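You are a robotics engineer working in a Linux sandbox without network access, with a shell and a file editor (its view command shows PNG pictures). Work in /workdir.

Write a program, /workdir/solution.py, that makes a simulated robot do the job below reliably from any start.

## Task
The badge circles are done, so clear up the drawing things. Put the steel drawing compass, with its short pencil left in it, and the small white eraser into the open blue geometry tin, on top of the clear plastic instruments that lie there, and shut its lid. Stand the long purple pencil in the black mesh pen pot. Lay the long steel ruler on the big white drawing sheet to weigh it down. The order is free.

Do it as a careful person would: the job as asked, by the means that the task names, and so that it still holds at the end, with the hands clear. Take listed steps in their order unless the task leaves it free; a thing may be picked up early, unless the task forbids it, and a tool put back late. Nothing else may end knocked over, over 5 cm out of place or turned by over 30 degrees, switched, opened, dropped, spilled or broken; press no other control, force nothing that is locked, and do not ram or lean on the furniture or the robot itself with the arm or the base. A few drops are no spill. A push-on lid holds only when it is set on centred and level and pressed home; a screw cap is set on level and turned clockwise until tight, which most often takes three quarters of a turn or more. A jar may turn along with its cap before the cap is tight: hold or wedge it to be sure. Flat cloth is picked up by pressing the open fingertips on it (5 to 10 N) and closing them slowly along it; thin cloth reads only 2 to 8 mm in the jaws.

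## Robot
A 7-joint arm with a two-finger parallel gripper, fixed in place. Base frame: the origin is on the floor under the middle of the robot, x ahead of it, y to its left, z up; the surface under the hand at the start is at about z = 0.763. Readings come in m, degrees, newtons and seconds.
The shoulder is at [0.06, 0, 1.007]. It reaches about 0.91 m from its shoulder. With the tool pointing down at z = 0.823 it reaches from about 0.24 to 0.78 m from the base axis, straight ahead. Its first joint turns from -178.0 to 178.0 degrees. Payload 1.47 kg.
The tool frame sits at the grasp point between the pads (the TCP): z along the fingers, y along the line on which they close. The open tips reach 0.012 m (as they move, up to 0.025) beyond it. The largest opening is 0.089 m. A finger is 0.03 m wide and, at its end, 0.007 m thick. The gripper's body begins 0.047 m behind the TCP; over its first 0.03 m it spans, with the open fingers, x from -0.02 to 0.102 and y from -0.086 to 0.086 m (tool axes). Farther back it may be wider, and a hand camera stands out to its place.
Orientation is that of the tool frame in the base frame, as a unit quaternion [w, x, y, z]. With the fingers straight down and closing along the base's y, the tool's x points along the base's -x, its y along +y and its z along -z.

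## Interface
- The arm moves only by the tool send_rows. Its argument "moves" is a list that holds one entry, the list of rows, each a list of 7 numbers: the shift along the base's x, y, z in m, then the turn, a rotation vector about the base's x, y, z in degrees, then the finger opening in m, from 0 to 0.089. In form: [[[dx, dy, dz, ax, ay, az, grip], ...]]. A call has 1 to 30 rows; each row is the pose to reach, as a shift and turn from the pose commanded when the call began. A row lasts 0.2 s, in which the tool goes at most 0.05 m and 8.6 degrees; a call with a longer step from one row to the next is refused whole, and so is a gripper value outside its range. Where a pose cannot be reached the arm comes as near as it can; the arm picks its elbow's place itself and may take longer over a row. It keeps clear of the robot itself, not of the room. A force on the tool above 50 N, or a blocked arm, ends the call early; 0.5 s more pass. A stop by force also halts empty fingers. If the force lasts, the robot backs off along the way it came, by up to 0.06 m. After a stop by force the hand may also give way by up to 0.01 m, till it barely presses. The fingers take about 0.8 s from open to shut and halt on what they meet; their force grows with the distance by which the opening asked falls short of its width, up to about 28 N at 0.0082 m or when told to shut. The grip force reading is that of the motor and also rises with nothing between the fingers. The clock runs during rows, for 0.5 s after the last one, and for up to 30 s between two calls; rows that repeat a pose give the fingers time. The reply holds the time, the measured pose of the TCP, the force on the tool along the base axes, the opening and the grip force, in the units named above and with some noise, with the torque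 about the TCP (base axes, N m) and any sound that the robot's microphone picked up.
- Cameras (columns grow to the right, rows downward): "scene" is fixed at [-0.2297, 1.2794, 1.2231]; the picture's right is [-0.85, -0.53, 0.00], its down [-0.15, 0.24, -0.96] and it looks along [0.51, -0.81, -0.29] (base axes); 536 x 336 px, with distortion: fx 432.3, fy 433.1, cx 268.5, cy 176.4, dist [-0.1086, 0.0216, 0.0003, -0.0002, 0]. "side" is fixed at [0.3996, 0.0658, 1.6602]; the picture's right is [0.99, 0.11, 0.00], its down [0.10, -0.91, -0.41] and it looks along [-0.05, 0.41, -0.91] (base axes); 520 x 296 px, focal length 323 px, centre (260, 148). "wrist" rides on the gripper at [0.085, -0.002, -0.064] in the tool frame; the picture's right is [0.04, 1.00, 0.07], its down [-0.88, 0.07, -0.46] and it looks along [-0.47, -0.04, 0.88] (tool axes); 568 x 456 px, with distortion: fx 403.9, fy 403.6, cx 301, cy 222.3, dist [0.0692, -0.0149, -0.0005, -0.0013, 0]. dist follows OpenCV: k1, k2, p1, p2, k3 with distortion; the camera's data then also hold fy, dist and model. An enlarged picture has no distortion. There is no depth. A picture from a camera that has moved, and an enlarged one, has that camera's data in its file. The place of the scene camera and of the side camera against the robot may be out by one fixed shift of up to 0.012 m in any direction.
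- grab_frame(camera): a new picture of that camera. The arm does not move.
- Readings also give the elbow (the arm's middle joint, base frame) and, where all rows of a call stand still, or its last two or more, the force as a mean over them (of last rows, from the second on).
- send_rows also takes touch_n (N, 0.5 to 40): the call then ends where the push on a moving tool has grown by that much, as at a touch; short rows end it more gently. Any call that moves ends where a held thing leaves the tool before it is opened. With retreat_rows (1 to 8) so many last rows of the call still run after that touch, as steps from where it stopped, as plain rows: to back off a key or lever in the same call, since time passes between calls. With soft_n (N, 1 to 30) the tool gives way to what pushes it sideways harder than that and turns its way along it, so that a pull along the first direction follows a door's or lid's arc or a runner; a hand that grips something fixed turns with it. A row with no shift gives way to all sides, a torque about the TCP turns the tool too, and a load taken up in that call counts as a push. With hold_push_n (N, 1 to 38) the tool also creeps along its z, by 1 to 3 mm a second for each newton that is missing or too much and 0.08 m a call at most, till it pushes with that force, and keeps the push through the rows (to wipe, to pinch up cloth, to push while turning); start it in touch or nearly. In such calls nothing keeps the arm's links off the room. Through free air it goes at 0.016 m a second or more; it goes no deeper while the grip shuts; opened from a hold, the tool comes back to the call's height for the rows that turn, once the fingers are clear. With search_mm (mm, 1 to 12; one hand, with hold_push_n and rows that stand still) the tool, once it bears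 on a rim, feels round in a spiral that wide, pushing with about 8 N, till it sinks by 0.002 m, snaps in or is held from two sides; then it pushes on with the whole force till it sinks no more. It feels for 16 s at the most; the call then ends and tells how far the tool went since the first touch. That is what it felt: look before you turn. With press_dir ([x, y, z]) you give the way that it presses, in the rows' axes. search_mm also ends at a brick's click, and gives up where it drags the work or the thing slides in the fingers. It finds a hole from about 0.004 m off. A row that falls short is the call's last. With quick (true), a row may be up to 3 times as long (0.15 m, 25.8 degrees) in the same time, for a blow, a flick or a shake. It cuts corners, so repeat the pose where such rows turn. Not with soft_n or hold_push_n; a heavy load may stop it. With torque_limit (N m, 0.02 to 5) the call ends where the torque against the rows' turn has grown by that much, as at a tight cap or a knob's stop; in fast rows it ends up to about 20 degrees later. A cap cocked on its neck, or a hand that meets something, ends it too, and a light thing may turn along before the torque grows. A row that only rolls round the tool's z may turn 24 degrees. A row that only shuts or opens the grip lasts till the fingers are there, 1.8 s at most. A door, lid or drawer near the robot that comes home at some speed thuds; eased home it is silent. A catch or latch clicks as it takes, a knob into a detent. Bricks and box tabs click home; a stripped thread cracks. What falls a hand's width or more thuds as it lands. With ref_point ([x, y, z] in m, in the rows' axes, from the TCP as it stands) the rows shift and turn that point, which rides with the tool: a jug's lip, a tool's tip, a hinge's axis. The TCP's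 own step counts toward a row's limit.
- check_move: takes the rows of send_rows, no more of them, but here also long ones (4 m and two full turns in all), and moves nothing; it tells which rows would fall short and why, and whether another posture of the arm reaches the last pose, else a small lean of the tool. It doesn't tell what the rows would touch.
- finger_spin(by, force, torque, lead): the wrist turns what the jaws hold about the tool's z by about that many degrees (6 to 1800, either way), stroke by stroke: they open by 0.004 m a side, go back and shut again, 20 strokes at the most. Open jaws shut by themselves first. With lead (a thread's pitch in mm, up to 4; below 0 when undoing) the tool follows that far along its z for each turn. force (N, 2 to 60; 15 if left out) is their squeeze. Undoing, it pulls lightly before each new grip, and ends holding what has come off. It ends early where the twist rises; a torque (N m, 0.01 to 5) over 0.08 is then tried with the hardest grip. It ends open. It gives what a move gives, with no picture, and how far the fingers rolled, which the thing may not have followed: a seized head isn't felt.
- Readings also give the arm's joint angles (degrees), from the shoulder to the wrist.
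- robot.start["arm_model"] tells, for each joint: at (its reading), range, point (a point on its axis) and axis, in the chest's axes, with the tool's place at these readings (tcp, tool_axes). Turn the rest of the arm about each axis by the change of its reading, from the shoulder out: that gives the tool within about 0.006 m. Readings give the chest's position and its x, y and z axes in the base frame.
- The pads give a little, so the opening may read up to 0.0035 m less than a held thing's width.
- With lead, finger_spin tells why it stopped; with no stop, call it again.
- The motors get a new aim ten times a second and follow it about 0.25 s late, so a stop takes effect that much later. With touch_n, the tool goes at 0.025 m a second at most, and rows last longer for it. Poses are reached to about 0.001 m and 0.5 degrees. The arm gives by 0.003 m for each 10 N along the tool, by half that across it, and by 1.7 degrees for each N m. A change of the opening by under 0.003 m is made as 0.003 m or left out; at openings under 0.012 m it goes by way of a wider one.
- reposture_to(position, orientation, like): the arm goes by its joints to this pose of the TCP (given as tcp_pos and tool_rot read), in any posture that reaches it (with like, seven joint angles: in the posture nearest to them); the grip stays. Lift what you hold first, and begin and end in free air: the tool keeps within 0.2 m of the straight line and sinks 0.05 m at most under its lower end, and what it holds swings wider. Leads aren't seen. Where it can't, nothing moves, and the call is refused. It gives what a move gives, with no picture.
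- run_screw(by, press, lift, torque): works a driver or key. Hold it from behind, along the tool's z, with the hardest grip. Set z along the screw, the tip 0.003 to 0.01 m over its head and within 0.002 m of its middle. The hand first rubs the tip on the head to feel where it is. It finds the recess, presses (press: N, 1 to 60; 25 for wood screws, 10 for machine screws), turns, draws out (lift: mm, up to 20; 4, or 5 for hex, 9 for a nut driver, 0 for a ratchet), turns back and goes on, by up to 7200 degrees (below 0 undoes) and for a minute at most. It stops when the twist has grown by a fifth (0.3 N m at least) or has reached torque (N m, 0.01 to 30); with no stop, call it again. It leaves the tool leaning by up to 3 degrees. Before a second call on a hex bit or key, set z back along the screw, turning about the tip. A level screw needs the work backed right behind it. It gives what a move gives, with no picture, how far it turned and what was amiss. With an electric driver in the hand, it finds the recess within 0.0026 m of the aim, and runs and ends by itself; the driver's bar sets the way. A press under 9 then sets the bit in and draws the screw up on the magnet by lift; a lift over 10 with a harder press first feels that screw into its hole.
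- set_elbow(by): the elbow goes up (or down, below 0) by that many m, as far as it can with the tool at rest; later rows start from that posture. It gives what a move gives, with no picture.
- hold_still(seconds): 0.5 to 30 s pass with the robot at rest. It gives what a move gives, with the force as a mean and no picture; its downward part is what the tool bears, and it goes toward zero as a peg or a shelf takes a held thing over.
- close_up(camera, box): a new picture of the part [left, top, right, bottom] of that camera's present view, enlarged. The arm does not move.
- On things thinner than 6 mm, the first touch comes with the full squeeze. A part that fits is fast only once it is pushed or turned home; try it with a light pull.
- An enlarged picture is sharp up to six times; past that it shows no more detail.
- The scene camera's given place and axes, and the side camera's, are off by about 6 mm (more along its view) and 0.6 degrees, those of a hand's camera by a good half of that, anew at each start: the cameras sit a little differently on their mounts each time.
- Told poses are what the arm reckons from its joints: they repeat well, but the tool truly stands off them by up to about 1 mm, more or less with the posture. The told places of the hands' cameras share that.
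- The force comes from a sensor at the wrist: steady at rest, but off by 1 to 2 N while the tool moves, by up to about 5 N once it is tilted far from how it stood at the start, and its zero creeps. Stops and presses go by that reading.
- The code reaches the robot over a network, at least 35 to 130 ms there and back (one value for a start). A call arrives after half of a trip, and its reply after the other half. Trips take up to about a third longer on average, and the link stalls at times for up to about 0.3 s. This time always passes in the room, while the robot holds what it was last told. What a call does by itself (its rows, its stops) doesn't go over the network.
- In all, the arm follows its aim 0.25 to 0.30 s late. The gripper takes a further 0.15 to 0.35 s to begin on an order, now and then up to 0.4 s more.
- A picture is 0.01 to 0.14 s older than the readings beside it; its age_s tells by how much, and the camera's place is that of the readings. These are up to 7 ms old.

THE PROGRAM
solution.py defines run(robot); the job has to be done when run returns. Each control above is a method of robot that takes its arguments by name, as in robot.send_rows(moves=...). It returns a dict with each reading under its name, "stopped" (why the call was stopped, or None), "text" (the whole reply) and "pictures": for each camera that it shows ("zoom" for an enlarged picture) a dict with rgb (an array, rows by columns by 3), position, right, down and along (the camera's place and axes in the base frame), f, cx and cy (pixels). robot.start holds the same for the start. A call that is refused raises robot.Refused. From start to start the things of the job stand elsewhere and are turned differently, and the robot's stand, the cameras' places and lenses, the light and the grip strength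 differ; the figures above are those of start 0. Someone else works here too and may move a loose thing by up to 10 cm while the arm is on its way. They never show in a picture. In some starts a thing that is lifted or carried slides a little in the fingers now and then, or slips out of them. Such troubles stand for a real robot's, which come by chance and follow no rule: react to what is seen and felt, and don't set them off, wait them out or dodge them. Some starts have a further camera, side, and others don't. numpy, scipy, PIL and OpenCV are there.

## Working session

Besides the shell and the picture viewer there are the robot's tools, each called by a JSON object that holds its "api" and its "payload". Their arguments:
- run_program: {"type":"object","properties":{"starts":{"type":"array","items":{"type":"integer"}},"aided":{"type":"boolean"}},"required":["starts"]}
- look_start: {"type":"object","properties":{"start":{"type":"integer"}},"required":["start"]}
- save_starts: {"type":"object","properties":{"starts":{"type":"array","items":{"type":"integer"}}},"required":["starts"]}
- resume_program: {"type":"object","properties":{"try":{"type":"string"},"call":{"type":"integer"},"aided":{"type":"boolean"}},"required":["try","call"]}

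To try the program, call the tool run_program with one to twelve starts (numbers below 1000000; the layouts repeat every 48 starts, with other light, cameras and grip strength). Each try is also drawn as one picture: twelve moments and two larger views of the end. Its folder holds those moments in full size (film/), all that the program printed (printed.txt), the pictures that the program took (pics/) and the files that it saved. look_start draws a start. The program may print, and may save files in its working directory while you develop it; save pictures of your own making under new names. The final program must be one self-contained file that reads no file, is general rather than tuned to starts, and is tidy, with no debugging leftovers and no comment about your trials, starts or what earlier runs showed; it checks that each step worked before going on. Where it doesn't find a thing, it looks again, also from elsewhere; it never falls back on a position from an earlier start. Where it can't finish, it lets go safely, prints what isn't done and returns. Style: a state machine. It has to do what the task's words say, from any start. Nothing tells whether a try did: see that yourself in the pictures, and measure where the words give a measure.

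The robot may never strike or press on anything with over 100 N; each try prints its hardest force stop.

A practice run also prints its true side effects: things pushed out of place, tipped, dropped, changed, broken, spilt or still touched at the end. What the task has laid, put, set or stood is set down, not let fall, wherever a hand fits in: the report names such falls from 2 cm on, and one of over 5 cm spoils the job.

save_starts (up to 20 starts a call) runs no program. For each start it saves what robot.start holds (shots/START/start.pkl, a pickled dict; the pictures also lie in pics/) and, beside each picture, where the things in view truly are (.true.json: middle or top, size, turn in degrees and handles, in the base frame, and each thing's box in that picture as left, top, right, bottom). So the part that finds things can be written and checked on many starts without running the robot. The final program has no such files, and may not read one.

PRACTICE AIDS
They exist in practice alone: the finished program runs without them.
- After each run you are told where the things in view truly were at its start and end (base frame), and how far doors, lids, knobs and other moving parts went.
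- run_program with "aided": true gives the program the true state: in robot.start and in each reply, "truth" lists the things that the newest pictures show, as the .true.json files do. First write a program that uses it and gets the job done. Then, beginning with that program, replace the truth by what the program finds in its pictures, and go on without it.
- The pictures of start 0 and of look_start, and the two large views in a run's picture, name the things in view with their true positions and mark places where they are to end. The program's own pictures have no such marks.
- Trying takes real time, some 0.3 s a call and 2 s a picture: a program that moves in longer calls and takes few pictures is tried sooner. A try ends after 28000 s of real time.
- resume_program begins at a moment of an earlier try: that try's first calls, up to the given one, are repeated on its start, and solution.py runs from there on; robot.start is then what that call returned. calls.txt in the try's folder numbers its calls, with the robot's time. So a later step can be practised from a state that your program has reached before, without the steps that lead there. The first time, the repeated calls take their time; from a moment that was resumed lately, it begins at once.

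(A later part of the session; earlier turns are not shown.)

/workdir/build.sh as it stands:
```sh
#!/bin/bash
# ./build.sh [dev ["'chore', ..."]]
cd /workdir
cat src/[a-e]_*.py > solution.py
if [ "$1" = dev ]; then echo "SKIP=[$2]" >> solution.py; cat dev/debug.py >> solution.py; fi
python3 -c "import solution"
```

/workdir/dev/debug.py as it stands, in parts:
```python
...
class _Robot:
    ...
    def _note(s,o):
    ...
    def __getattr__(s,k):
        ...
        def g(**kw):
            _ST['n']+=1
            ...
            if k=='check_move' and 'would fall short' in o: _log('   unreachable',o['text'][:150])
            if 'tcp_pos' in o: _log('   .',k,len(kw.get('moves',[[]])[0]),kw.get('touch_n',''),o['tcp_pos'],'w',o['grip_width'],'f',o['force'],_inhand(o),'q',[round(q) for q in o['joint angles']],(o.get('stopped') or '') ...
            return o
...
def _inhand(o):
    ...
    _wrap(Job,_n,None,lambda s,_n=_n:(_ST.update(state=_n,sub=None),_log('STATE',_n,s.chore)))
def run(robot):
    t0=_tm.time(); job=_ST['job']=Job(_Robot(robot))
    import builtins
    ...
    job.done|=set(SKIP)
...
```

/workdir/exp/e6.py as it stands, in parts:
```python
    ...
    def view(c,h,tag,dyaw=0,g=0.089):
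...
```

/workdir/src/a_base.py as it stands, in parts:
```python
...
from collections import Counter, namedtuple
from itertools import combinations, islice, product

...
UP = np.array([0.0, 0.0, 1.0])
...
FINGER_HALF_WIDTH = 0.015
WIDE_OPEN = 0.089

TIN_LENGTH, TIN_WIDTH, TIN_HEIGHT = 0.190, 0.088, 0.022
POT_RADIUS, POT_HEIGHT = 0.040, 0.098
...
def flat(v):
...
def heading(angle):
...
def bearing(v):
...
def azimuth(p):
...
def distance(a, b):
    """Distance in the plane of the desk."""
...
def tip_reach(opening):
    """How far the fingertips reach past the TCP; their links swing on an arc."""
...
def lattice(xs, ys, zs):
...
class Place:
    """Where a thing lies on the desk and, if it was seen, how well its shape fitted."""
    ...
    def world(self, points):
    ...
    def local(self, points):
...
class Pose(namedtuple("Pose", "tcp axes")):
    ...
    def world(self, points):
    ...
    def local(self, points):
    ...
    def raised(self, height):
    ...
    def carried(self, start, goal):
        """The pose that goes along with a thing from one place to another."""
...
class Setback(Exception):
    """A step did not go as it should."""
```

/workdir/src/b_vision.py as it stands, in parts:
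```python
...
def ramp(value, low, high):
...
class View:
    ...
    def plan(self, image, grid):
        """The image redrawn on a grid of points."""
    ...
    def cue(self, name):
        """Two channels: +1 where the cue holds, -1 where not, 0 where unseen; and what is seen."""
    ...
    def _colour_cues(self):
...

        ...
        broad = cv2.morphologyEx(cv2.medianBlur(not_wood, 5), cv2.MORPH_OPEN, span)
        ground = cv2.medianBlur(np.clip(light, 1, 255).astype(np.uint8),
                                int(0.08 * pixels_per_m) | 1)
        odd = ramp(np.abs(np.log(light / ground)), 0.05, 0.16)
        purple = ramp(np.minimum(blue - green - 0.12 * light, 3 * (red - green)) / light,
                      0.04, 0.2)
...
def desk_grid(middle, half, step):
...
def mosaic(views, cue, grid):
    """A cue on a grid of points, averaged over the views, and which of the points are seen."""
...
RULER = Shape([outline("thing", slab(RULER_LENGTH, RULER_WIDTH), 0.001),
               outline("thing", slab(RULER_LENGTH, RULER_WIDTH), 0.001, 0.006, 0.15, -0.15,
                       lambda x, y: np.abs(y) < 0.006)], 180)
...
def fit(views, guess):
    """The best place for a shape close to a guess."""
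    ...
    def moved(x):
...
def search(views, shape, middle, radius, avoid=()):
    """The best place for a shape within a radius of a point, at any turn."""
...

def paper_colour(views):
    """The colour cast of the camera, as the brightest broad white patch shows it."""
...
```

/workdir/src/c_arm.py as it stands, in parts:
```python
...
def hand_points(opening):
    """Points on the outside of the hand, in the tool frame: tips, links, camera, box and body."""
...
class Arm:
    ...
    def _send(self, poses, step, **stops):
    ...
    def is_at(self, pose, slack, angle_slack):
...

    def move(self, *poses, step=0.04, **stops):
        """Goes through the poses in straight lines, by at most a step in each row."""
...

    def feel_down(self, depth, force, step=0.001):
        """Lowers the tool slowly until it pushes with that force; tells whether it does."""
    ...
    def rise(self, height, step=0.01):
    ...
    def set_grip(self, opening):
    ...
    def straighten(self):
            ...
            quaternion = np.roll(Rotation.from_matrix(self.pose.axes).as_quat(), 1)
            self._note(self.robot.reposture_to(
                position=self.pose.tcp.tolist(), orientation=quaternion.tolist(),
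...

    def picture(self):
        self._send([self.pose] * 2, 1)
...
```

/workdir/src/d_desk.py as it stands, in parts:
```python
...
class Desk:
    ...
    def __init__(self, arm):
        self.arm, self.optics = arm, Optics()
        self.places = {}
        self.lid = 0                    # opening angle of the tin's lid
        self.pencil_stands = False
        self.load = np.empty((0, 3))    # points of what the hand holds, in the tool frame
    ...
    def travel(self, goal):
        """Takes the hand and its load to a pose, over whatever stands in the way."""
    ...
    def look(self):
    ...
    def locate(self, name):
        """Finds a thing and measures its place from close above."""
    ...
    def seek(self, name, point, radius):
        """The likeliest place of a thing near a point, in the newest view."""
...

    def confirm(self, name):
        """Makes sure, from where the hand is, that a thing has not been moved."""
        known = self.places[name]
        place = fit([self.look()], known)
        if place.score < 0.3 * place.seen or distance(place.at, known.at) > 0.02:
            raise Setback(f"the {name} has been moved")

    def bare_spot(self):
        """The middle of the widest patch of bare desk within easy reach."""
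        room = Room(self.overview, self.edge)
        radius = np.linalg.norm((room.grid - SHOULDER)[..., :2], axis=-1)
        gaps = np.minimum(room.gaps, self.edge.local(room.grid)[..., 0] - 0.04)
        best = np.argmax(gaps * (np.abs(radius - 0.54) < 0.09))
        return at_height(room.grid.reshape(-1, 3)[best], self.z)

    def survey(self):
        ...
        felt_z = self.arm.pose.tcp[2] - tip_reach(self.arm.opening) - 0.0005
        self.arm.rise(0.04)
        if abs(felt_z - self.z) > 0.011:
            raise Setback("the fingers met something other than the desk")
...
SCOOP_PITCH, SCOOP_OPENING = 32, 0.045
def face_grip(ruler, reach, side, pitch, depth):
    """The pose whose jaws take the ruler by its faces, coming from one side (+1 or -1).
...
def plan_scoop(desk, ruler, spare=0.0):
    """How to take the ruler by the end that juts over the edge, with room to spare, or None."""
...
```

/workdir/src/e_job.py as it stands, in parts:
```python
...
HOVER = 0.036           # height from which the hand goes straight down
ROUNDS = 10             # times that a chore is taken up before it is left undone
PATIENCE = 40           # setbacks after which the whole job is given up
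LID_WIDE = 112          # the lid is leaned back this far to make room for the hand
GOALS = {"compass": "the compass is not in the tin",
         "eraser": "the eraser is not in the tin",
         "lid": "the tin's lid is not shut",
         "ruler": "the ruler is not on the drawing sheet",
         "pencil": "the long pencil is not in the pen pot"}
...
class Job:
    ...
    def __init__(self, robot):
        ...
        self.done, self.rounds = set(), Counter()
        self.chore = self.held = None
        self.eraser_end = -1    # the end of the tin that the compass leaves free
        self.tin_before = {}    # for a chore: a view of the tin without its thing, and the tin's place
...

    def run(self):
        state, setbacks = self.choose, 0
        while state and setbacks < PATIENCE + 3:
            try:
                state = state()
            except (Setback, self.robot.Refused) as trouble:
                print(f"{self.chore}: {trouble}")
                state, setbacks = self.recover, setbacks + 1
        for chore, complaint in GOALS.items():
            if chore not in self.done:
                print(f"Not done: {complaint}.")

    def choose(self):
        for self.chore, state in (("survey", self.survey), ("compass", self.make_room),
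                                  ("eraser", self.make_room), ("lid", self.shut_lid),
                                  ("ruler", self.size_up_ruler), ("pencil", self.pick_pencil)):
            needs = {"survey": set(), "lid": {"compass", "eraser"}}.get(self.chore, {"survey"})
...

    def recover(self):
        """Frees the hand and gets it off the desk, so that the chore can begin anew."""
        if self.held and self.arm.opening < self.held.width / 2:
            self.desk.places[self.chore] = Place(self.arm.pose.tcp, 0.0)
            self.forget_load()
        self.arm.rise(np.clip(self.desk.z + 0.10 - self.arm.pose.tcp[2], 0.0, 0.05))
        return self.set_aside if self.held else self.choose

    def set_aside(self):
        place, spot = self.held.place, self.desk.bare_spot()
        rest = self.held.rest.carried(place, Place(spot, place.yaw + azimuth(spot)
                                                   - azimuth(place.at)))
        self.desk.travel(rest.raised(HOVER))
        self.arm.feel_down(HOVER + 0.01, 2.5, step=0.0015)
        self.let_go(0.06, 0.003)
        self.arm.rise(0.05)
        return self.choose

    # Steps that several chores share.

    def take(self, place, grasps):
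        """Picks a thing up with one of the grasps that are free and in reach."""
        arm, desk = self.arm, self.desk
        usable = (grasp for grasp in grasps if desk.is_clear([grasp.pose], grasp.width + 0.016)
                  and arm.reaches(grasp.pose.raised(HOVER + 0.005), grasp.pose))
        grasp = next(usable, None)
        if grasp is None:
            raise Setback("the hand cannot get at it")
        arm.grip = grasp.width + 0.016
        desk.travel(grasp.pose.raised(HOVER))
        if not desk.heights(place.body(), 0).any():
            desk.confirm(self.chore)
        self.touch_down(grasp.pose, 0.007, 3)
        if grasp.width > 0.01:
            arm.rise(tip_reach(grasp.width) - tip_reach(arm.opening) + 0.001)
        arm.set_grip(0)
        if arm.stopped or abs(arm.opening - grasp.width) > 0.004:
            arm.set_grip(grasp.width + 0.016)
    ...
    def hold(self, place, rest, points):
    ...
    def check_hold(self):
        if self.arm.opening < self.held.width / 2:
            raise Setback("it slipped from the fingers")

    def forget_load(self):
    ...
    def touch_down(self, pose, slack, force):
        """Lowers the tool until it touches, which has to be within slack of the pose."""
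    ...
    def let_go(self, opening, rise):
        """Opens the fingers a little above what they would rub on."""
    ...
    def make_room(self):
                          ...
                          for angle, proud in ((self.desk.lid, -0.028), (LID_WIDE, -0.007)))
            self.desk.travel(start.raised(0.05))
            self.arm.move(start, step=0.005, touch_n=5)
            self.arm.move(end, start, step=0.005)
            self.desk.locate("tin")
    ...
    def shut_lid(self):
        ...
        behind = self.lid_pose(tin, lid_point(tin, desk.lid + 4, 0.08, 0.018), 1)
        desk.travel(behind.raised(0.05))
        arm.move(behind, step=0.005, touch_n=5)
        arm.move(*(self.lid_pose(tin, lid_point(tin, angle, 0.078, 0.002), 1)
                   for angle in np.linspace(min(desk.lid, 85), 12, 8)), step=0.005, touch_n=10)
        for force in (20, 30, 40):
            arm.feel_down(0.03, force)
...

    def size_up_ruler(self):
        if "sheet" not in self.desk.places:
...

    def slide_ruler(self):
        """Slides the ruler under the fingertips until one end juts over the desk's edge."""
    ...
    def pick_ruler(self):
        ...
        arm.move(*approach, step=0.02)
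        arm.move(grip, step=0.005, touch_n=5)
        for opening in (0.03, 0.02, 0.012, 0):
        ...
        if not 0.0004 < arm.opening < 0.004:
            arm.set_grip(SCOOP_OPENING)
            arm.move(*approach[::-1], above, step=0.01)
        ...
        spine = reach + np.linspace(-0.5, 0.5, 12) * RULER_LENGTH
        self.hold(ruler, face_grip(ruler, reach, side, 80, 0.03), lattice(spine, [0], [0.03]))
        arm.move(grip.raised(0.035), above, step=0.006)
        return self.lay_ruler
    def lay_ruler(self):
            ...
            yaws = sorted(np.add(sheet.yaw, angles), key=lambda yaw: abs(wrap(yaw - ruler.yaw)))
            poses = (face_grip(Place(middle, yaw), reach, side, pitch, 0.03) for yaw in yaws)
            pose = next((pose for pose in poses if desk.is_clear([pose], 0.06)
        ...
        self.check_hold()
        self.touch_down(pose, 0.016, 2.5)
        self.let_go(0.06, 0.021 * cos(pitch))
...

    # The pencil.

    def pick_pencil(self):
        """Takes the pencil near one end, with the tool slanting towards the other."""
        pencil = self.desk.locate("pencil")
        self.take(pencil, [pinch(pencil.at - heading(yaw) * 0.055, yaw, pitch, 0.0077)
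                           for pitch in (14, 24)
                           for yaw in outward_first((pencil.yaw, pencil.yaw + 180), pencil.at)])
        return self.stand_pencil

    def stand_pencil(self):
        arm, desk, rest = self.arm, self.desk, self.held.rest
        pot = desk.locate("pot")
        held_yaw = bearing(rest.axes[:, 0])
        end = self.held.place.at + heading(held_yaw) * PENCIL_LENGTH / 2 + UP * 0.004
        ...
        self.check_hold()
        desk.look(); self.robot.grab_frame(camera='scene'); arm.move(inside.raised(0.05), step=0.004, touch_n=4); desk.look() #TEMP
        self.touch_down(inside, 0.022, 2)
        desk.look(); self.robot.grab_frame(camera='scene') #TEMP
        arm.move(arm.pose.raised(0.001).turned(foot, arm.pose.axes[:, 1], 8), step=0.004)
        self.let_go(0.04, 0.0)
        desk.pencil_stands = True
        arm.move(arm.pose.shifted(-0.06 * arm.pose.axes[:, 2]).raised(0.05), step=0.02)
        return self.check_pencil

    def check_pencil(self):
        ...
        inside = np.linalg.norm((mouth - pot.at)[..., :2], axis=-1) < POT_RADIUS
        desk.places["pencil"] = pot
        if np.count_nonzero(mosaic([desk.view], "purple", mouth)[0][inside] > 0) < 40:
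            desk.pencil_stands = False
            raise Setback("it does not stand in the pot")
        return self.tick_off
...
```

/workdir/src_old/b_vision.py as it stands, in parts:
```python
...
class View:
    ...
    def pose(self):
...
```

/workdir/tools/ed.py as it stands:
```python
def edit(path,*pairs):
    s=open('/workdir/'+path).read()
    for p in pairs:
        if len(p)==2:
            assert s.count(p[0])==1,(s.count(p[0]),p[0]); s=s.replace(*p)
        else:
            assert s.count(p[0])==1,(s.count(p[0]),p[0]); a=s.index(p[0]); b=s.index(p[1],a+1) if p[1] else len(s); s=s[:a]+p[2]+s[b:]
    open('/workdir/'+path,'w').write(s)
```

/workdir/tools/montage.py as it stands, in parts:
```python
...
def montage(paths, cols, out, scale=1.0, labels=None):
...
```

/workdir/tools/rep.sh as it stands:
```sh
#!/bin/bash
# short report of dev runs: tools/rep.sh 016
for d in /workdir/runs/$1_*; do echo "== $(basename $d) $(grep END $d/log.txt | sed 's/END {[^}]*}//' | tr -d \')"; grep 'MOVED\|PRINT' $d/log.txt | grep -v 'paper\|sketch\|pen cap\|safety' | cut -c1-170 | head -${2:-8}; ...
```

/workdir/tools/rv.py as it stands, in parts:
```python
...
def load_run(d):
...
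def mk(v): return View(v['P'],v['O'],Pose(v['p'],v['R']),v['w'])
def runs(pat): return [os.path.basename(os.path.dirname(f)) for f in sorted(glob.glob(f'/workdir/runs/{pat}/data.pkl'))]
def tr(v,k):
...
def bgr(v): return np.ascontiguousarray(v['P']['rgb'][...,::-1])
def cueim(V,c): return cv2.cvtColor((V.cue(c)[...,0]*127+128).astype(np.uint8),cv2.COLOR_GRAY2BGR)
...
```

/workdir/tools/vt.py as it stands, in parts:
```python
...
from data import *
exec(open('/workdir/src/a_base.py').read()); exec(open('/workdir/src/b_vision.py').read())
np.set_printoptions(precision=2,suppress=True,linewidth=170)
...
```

View /workdir/tmp/m.png

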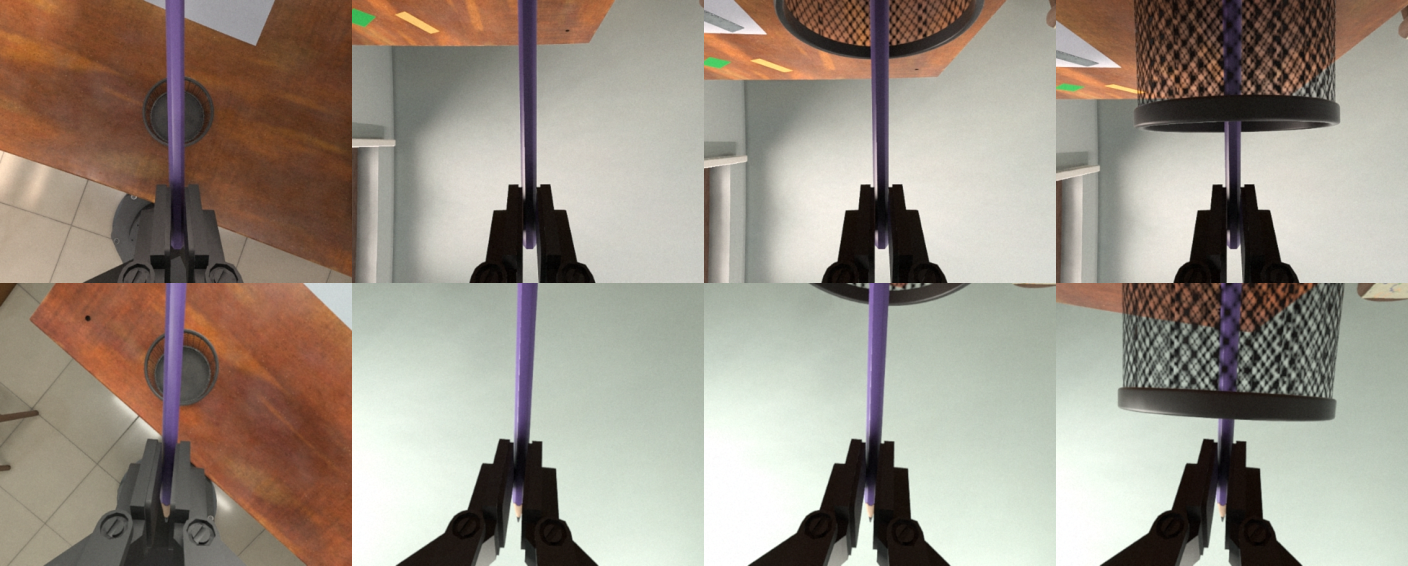

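```bash
cd /workdir && cat > tools/onsheet.py <<'EOF'
import sys; sys.path.insert(0,'/workdir/tools')
from rv import *
ims=[]
for r in runs(sys.argv[1]):
    V=load_run(r); out=[]
    for v in [v for v in V if v['sub']=='locate sheet'][:1]+[v for v in V if v['tag']=='check_ruler'][-1:]:
        W=mk(v); s=tr(v,'sheet'); p=search([W],RULER,s.at,0.12); out.append(f"{p.score:.2f} err {distance(p.at,tr(v,'ruler').at)*1000:.0f}")
    grid=s.world(desk_grid(UP*0,0.18,0.001))[50:310]
    ims+=[W.plan(bgr(v),grid),W.plan(cueim(W,'thing'),grid)]
    print(r,out)
montage(ims[:20],4,'/workdir/tmp/m.png',0.8)
EOF
python3 tools/onsheet.py '01[56]*'
```

```text
015_start0 ['0.23 err 355', '0.45 err 14']
015_start2 ['0.18 err 461', '0.48 err 17']
016_start1 ['0.19 err 459', '0.46 err 13']
016_start14 ['0.19 err 299', '0.50 err 20']
016_start19 ['0.19 err 228', '0.57 err 22']
016_start26 ['0.19 err 279']
016_start4 ['0.19 err 264', '0.46 err 18']
016_start6 ['0.18 err 267', '0.35 err 13']
016_start8 ['0.19 err 374', '0.44 err 16']
016_start9 ['0.21 err 392', '0.32 err 21']
```

View /workdir/tmp/m.png

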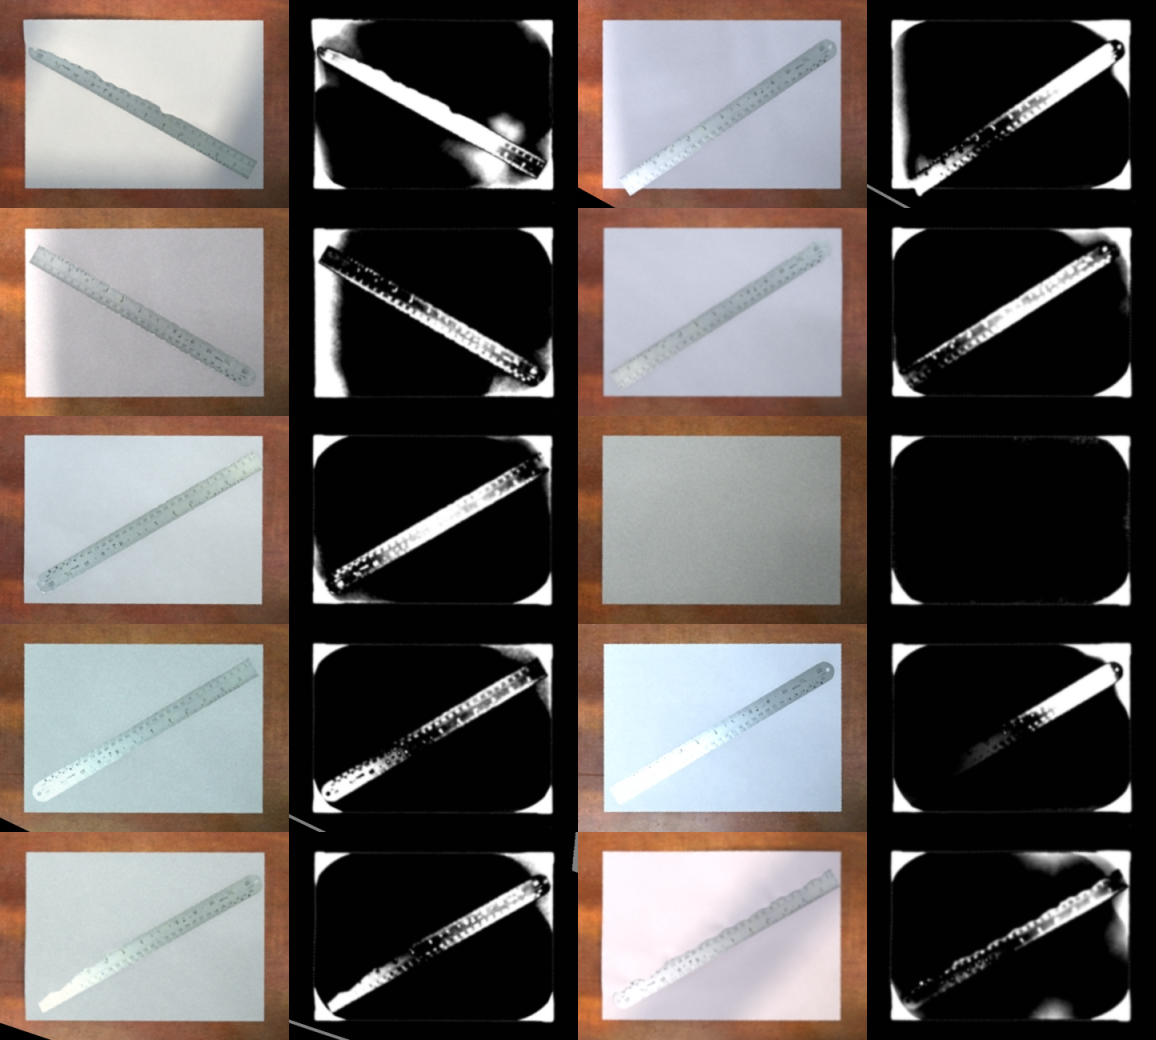

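```bash
cd /workdir && grep -h -B1 reposture runs/01[56]*/log.txt | grep -v MOVED | grep -o 'reposture_to\|q \[[^]]*\]' | python3 -c "
import sys,numpy as np
L=[l.strip() for l in sys.stdin]; n=0;big=[]
for i,l in enumerate(L):
    if l=='reposture_to':
        a,b=eval(L[i-1][2:]),eval(L[i+1][2:]); n+=1
        if np.abs(np.subtract(a,b)).max()>25: big.append((a,b))
print(n,len(big)); [print(x) for x in big[:8]]"
python3 - <<'EOF'
import sys; sys.path.insert(0,'/workdir/tools')
from rv import *
for r in runs('016*'):
    V=load_run(r); v=[v for v in V if v['tag']=='stand_pencil'][-1]; W=mk(v); pot=Place(*v['known']['pot']); out=[]
    for d in ([0,0],[.03,0],[-.03,0],[0,.03],[0,-.03]):
        at=pot.at+flat(d); face=bearing(W.told_place-at)
        rim=np.array([[at+heading(face+a)*POT_RADIUS+UP*(POT_HEIGHT+h) for a in range(-30,31,3)] for h in np.arange(-0.009,0.004,0.0005)])
        g=W.plan(W.rgb.max(axis=2).astype(np.float32),rim); ok=W.plan(W.valid,rim)>0.5; g[~ok]=255
        out.append(round(float(g.max(axis=1).min()/np.median(W.rgb.max(axis=2))),2))
    print(r,out,round(distance(W.told_place,pot.at),3),round(W.told_place[2]-pot.at[2],3))
EOF
```

```text
157 66
([45, -21, -14, 138, -8, 35, 6], [-6, -24, 34, 137, 24, 37, -19])
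([21, 25, 55, 82, -27, 56, 15], [63, 16, 0, 84, 0, 52, 0])
([40, 18, 29, 84, -12, 52, 7], [63, 16, 0, 84, 0, 52, 0])
([39, -15, -24, 100, -9, 65, 6], [10, -13, 0, 101, 0, 64, 0])
([33, -31, 12, 146, 11, 36, -8], [2, -39, 39, 144, 39, 44, -29])
([17, 20, 66, 92, -26, 53, 16], [67, 10, 6, 92, -2, 50, 1])
([29, -41, -18, 119, -20, 73, 17], [-4, -38, 0, 120, 0, 70, 1])
([33, -45, 21, 135, 19, 74, -18], [63, -41, 1, 136, 1, 70, -1])
016_start1 [0.21, 0.99, 0.34, 0.55, 1.59] 0.103 0.104
016_start14 [0.25, 1.59, 0.24, 1.19, 1.59] 0.101 0.093
016_start19 [0.3, 0.95, 0.36, 0.95, 1.89] 0.097 0.098
016_start26 [0.32, 0.74, 0.34, 0.88, 1.03] 0.102 0.108
016_start4 [0.25, 0.9, 0.22, 0.98, 0.94] 0.106 0.103
016_start6 [0.38, 1.1, 0.38, 1.15, 1.72] 0.099 0.113
016_start8 [0.25, 1.43, 0.21, 1.18, 1.14] 0.103 0.094
016_start9 [0.31, 0.89, 0.23, 1.03, 0.98] 0.101 0.107
```

```bash
cd /workdir && python3 - <<'EOF'
import sys; sys.path.insert(0,'/workdir/tools')
from rv import *
for r in runs('016*'):
    V=load_run(r); vs=[v for v in V if v['tag']=='stand_pencil']; v=vs[-1]; W=mk(v); pot=Place(*v['known']['pot']); out=[]
    wall=Place(pot.at,bearing(W.told_place-pot.at))
    rim=wall.world(lattice([POT_RADIUS],np.arange(-0.02,0.02,0.0005),POT_HEIGHT+np.arange(-0.009,0.004,0.001))).reshape(80,-1,3)
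    for X in (W,mk(vs[1])):
        c=W.plan(X.cue('purple'),rim)[...,0]; out.append(round(float(c.max(axis=0).min()),2))
    print(r,out)
EOF
```

```text
016_start1 [-1.0, 0.88]
016_start14 [-1.0, -0.0]
016_start19 [-1.0, 1.0]
016_start26 [-1.0, 1.0]
016_start4 [-1.0, 1.0]
016_start6 [-1.0, 1.0]
016_start8 [-1.0, -0.0]
016_start9 [-1.0, 1.0]
```

```bash
cd /workdir && python3 - <<'EOF'
import sys; sys.path.insert(0,'tools')
from ed import edit
edit('src/c_arm.py',
('''    def move(self, *poses, step=0.04, **stops):''','    def feel_down','''    def gets_to(self, *poses, step=0.04, **stops):
        """Goes through the poses in straight lines, a step in each row; tells if it arrives."""
        self._send(poses, step, **stops)
        return not self.stopped and self.is_at(poses[-1], 0.008, 4)

    def move(self, *poses, **how):
        if not self.gets_to(*poses, **how):
            raise Setback(f"the arm did not get there: {self.stopped or 'out of reach'}")

'''),
('''            self._note(self.robot.reposture_to(''','    def picture','''            with suppress(self.robot.Refused):
                self._note(self.robot.reposture_to(
                    position=self.pose.tcp.tolist(), orientation=quaternion.tolist(),
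                    like=[azimuth(self.pose.tcp), 0, 0, 100, 0, 60, 0]))

'''))
edit('src/a_base.py',("from itertools","from contextlib import suppress\nfrom itertools"),
("WIDE_OPEN = 0.089\n","WIDE_OPEN = 0.089\nEMPTY = 0.0004                          # shut fingers read less than this\n"),
('''    """A step did not go as it should."""
''','''    """A step did not go as it should."""


class Moved(Setback):
    """A thing is no longer where it was seen."""
'''))
edit('src/d_desk.py',
("        self.places = {}\n","        self.places = {}\n        self.missed_at = {}             # places at which things seemed to be gone\n"),
('''    def confirm(self, name):''','    def bare_spot','''    def confirm(self, name):
        """Makes sure, from where the hand is, that a thing has not been moved."""
        known = self.places[name]
        place = fit([self.look()], known)
        along, across, _ = np.abs(known.local(place.at))
        if place.score < 0.65 * known.score * place.seen or along > 0.015 or across > 0.005:
            self.miss(name)

    def miss(self, name):
        """Reports a thing as moved, unless it seemed so before and was found there again."""
        before, self.missed_at[name] = self.missed_at.get(name), self.places[name]
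        if not before or distance(before.at, self.places[name].at) > 0.005:
            raise Moved(f"the {name} is no longer where it was")

'''))
edit('src/e_job.py',
('''    def run(self):''','    def choose','''    def run(self):
        state, setbacks = self.choose, 0
        while state and setbacks < PATIENCE:
            try:
                state = state()
            except (Setback, self.robot.Refused) as trouble:
                print(f"{self.chore}: {trouble}")
                self.trouble, setbacks = trouble, setbacks + 1
                state = self.put_down_here if state == self.set_aside else self.recover
        for chore, complaint in GOALS.items():
            if chore not in self.done:
                print(f"Not done: {complaint}.")

'''),
("PATIENCE = 40 ","PATIENCE = 150"),
("        self.chore = self.held = None\n","        self.chore = self.held = self.trouble = None\n"),
('("ruler", self.size_up_ruler)','("ruler", self.look_at_sheet)'),
('''    def recover(self):''','    # Steps that','''    def recover(self):
        """Gets the hand off the desk and sees whether it still holds its thing."""
        arm, desk = self.arm, self.desk
        if self.held:
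            arm.set_grip(0)
            if arm.opening < EMPTY:
                desk.places[self.chore] = Place(arm.pose.world(desk.load).mean(axis=0), 0.0)
                self.forget_load()
        arm.rise(np.clip(desk.z + 0.075 - arm.pose.tcp[2], 0.0, HOVER))
        if not self.held:
            return self.choose
        return self.aim_anew if isinstance(self.trouble, Moved) else self.set_aside

    def aim_anew(self):
        """Finds the place again that the held thing is to go to."""
        target, state = {"ruler": ("sheet", self.lay_ruler),
                         "pencil": ("pot", self.stand_pencil)}.get(self.chore,
                                                                   ("tin", self.lay_in_tin))
        self.desk.locate(target)
        return state

    def set_aside(self):
        """Takes the held thing to a bare spot, so that it can be picked up afresh."""
        place, spot = self.held.place, self.desk.bare_spot()
        aside = Place(spot, place.yaw + azimuth(spot) - azimuth(place.at))
        self.desk.travel(self.held.rest.carried(place, aside).raised(HOVER))
        return self.put_down_here

    def put_down_here(self):
        arm, desk = self.arm, self.desk
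        arm.feel_down(arm.pose.tcp[2] - desk.z, 2.5, step=0.0015)
        desk.places[self.chore] = Place(arm.pose.world(desk.load).mean(axis=0), 0.0)
        self.let_go(0.06, 0.003)
        arm.rise(0.05)
        return self.choose

'''),
("        if self.arm.opening < self.held.width / 2:\n            raise Setback(\"it slipped from the fingers\")",
 "        if self.arm.opening < max(EMPTY, self.held.width - 0.004):\n            raise Setback(\"it has slipped in the fingers\")"),
("            self.desk.travel(start.raised(0.05))\n","            self.desk.travel(start.raised(0.05))\n            self.desk.confirm(\"tin\")\n"),
("        desk.travel(behind.raised(0.05))\n","        desk.travel(behind.raised(0.05))\n        desk.confirm(\"tin\")\n"),
('''        for force in (20, 30, 40):''','        arm.rise(0.04)\n        if desk.locate("tin")','''        arm.feel_down(0.03, 3)
        gap = arm.pose.tcp[2] - tip_reach(arm.opening) - desk.z - TIN_HEIGHT
        if gap > 0.012:
            raise Setback("something is in the way of the lid")
        clicked = arm.heard_click
        for force in (20, 30, 40):
            if not clicked:
                arm.feel_down(0.025, force)
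                clicked = arm.heard_click
'''),
('''    def size_up_ruler(self):''','    def slide_ruler','''    def look_at_sheet(self):
        """Sees whether the ruler lies on the sheet."""
        sheet = self.desk.locate("sheet")
        ruler = self.desk.seek("ruler", sheet.at, 0.07)
        if self.scoop and ruler.score > 0.2:
            return self.tick_off
        return self.size_up_ruler

    def size_up_ruler(self):
        self.scoop = plan_scoop(self.desk, self.desk.locate("ruler"))
        return self.pick_ruler if self.scoop else self.slide_ruler

'''),
('''        arm.move(grip, step=0.005, touch_n=5)''','            arm.set_grip(SCOOP_OPENING)','''        if arm.gets_to(grip, step=0.005, touch_n=5):
            for opening in (0.03, 0.02, 0.012, 0):
                arm.set_grip(opening)
        if not EMPTY < arm.opening < 0.005:
'''),
("        self.hold(ruler, face_grip(ruler, reach, side, 80, 0.03), lattice(spine, [0], [0.03]))\n",
 "        self.hold(ruler, face_grip(ruler, reach, side, 80, 0.038), lattice(spine, [0], [0.038]))\n"),
("face_grip(Place(middle, yaw), reach, side, pitch, 0.03)","face_grip(Place(middle, yaw), reach, side, pitch, 0.038)"),
('''        self.touch_down(pose, 0.016, 2.5)''','    # The pencil.','''        self.touch_down(pose, 0.018, 2.5)
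        arm.set_grip(0.012)
        self.forget_load()
        for arm.grip in np.arange(0.012, 0.061, 0.008):
            arm.rise(desk.z + 0.003 - arm.pose.world(hand_points(arm.grip))[:, 2].min(), step=0.004)
        arm.rise(0.05)
        desk.places["ruler"] = Place(middle, 0.0)
        return self.choose

'''),
('''        pencil = self.desk.locate("pencil")
''','''        pencil = self.desk.locate("pencil")
'''),
('''    # The pencil.
''','''    # The pencil.

    def look_in_pot(self):
        """Sees whether the pencil's purple shows in the pot's mouth."""
        desk = self.desk
        pot = desk.locate("pot")
        mouth = desk_grid(pot.at + UP * POT_HEIGHT, POT_RADIUS, 0.001)
        inside = np.linalg.norm((mouth - pot.at)[..., :2], axis=-1) < POT_RADIUS
        purple = mosaic([desk.view], "purple", mouth)[0][inside] > 0
        desk.pencil_stands = "pencil" in desk.places and np.count_nonzero(purple) > 40
        return self.tick_off if desk.pencil_stands else self.pick_pencil
'''),
('("pencil", self.pick_pencil)','("pencil", self.look_in_pot)'),
('''        pot = desk.locate("pot")
        held_yaw''','''        pot = desk.places["pot"]
        held_yaw'''),
("        desk.look(); self.robot.grab_frame(camera='scene'); arm","        arm.move(arm.pose.raised(0.001).turned",'''        self.touch_down(inside, 0.022, 2)
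        if not rim_hides_pencil(desk.look(), pot):
            desk.miss("pot")
'''),
("        return self.check_pencil\n","\ndef run(robot)",'''        desk.places["pencil"] = pot
        return self.choose

'''),
)
edit('src/b_vision.py',("def paper_colour(views):",'''def rim_hides_pencil(view, pot):
    """Whether the pot's rim, seen from the side, passes in front of the pencil."""
    offsets, heights = np.arange(-0.02, 0.02, 0.0005), POT_HEIGHT + np.arange(-0.009, 0.004, 0.001)
    wall = Place(pot.at, bearing(view.told_place - pot.at))
    rim = wall.world(lattice([POT_RADIUS], offsets, heights)).reshape(len(offsets), -1, 3)
    return view.plan(view.cue("purple"), rim)[..., 0].max(axis=0).min() < -0.5


def paper_colour(views):'''),
('''        ground = cv2.medianBlur(np.clip(light, 1, 255).astype(np.uint8),
                                int(0.08 * pixels_per_m) | 1)
        odd = ramp(np.abs(np.log(light / ground)), 0.05, 0.16)
''','''        ground = cv2.medianBlur(self.rgb, int(0.08 * pixels_per_m) | 1)
        odd = ramp(np.abs(np.log((rgb + 6) / (ground + 6.0))).max(axis=2), 0.05, 0.15)
'''))
edit('dev/debug.py',("o['force'],_inhand(o)","o['force'],o['wrist_torque'] if _inhand(o) else '',_inhand(o)"))
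EOF
sed -i 's/s.at,0.12)/s.at,0.07)/' tools/onsheet.py; python3 tools/onsheet.py '01[56]*'; ./build.sh dev
```

```text
015_start0 ['0.12 err 363', '0.45 err 15']
015_start2 ['0.16 err 349', '0.53 err 16']
016_start1 ['0.15 err 342', '0.54 err 13']
016_start14 ['0.11 err 327', '0.62 err 16']
016_start19 ['0.11 err 236', '0.64 err 21']
016_start26 ['0.11 err 298']
016_start4 ['0.12 err 272', '0.54 err 18']
016_start6 ['0.11 err 268', '0.50 err 13']
016_start8 ['0.11 err 368', '0.51 err 16']
016_start9 ['0.14 err 344', '0.41 err 20']
```

```bash
cd /workdir && python3 - <<'EOF'
import sys; sys.path.insert(0,'tools')
from ed import edit
edit('src/e_job.py',("ruler.score > 0.2:","ruler.score > 0.27:"),
('''        """Sees whether the pencil's purple shows in the pot's mouth."""''',"        return self.tick_off if desk.pencil_stands",'''        """Sees whether the pencil's purple shows over the pot's floor."""
        desk = self.desk
        pot = desk.locate("pot")
        floor = desk_grid(pot.at + UP * 0.02, POT_RADIUS, 0.001)
        inside = np.linalg.norm((floor - pot.at)[..., :2], axis=-1) < POT_RADIUS - 0.003
        purple = mosaic([desk.view], "purple", floor)[0][inside] > 0
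        desk.pencil_stands = "pencil" in desk.places and np.count_nonzero(purple) > 40
'''))
from rv import *
for r in runs('01[56]*'):
    V=load_run(r); v=V[-1]; W=mk(v); pot=tr(v,'pot')
    floor = desk_grid(pot.at + UP * 0.02, POT_RADIUS, 0.001)
    inside = np.linalg.norm((floor - pot.at)[..., :2], axis=-1) < POT_RADIUS - 0.003
    print(r,[np.count_nonzero(mosaic([X], "purple", floor)[0][inside] > 0) for X in (W,mk(V[0]),mk(V[1]))],end='; ')
EOF
./build.sh dev
```

```text
015_start0 [np.int64(446), np.int64(0), np.int64(0)]; 015_start2 [np.int64(577), np.int64(0), np.int64(0)]; 016_start1 [np.int64(501), np.int64(0), np.int64(0)]; 016_start14 [np.int64(444), np.int64(0), np.int64(0)]; 016_start19 [np.int64(401), np.int64(0), np.int64(0)]; 016_start26 [np.int64(603), np.int64(0), np.int64(0)]; 016_start4 [np.int64(578), np.int64(0), np.int64(0)]; 016_start6 [np.int64(606), np.int64(0), np.int64(0)]; 016_start8 [np.int64(656), np.int64(0), np.int64(0)]; 016_start9 [np.int64(527), np.int64(0), np.int64(0)]; 
```

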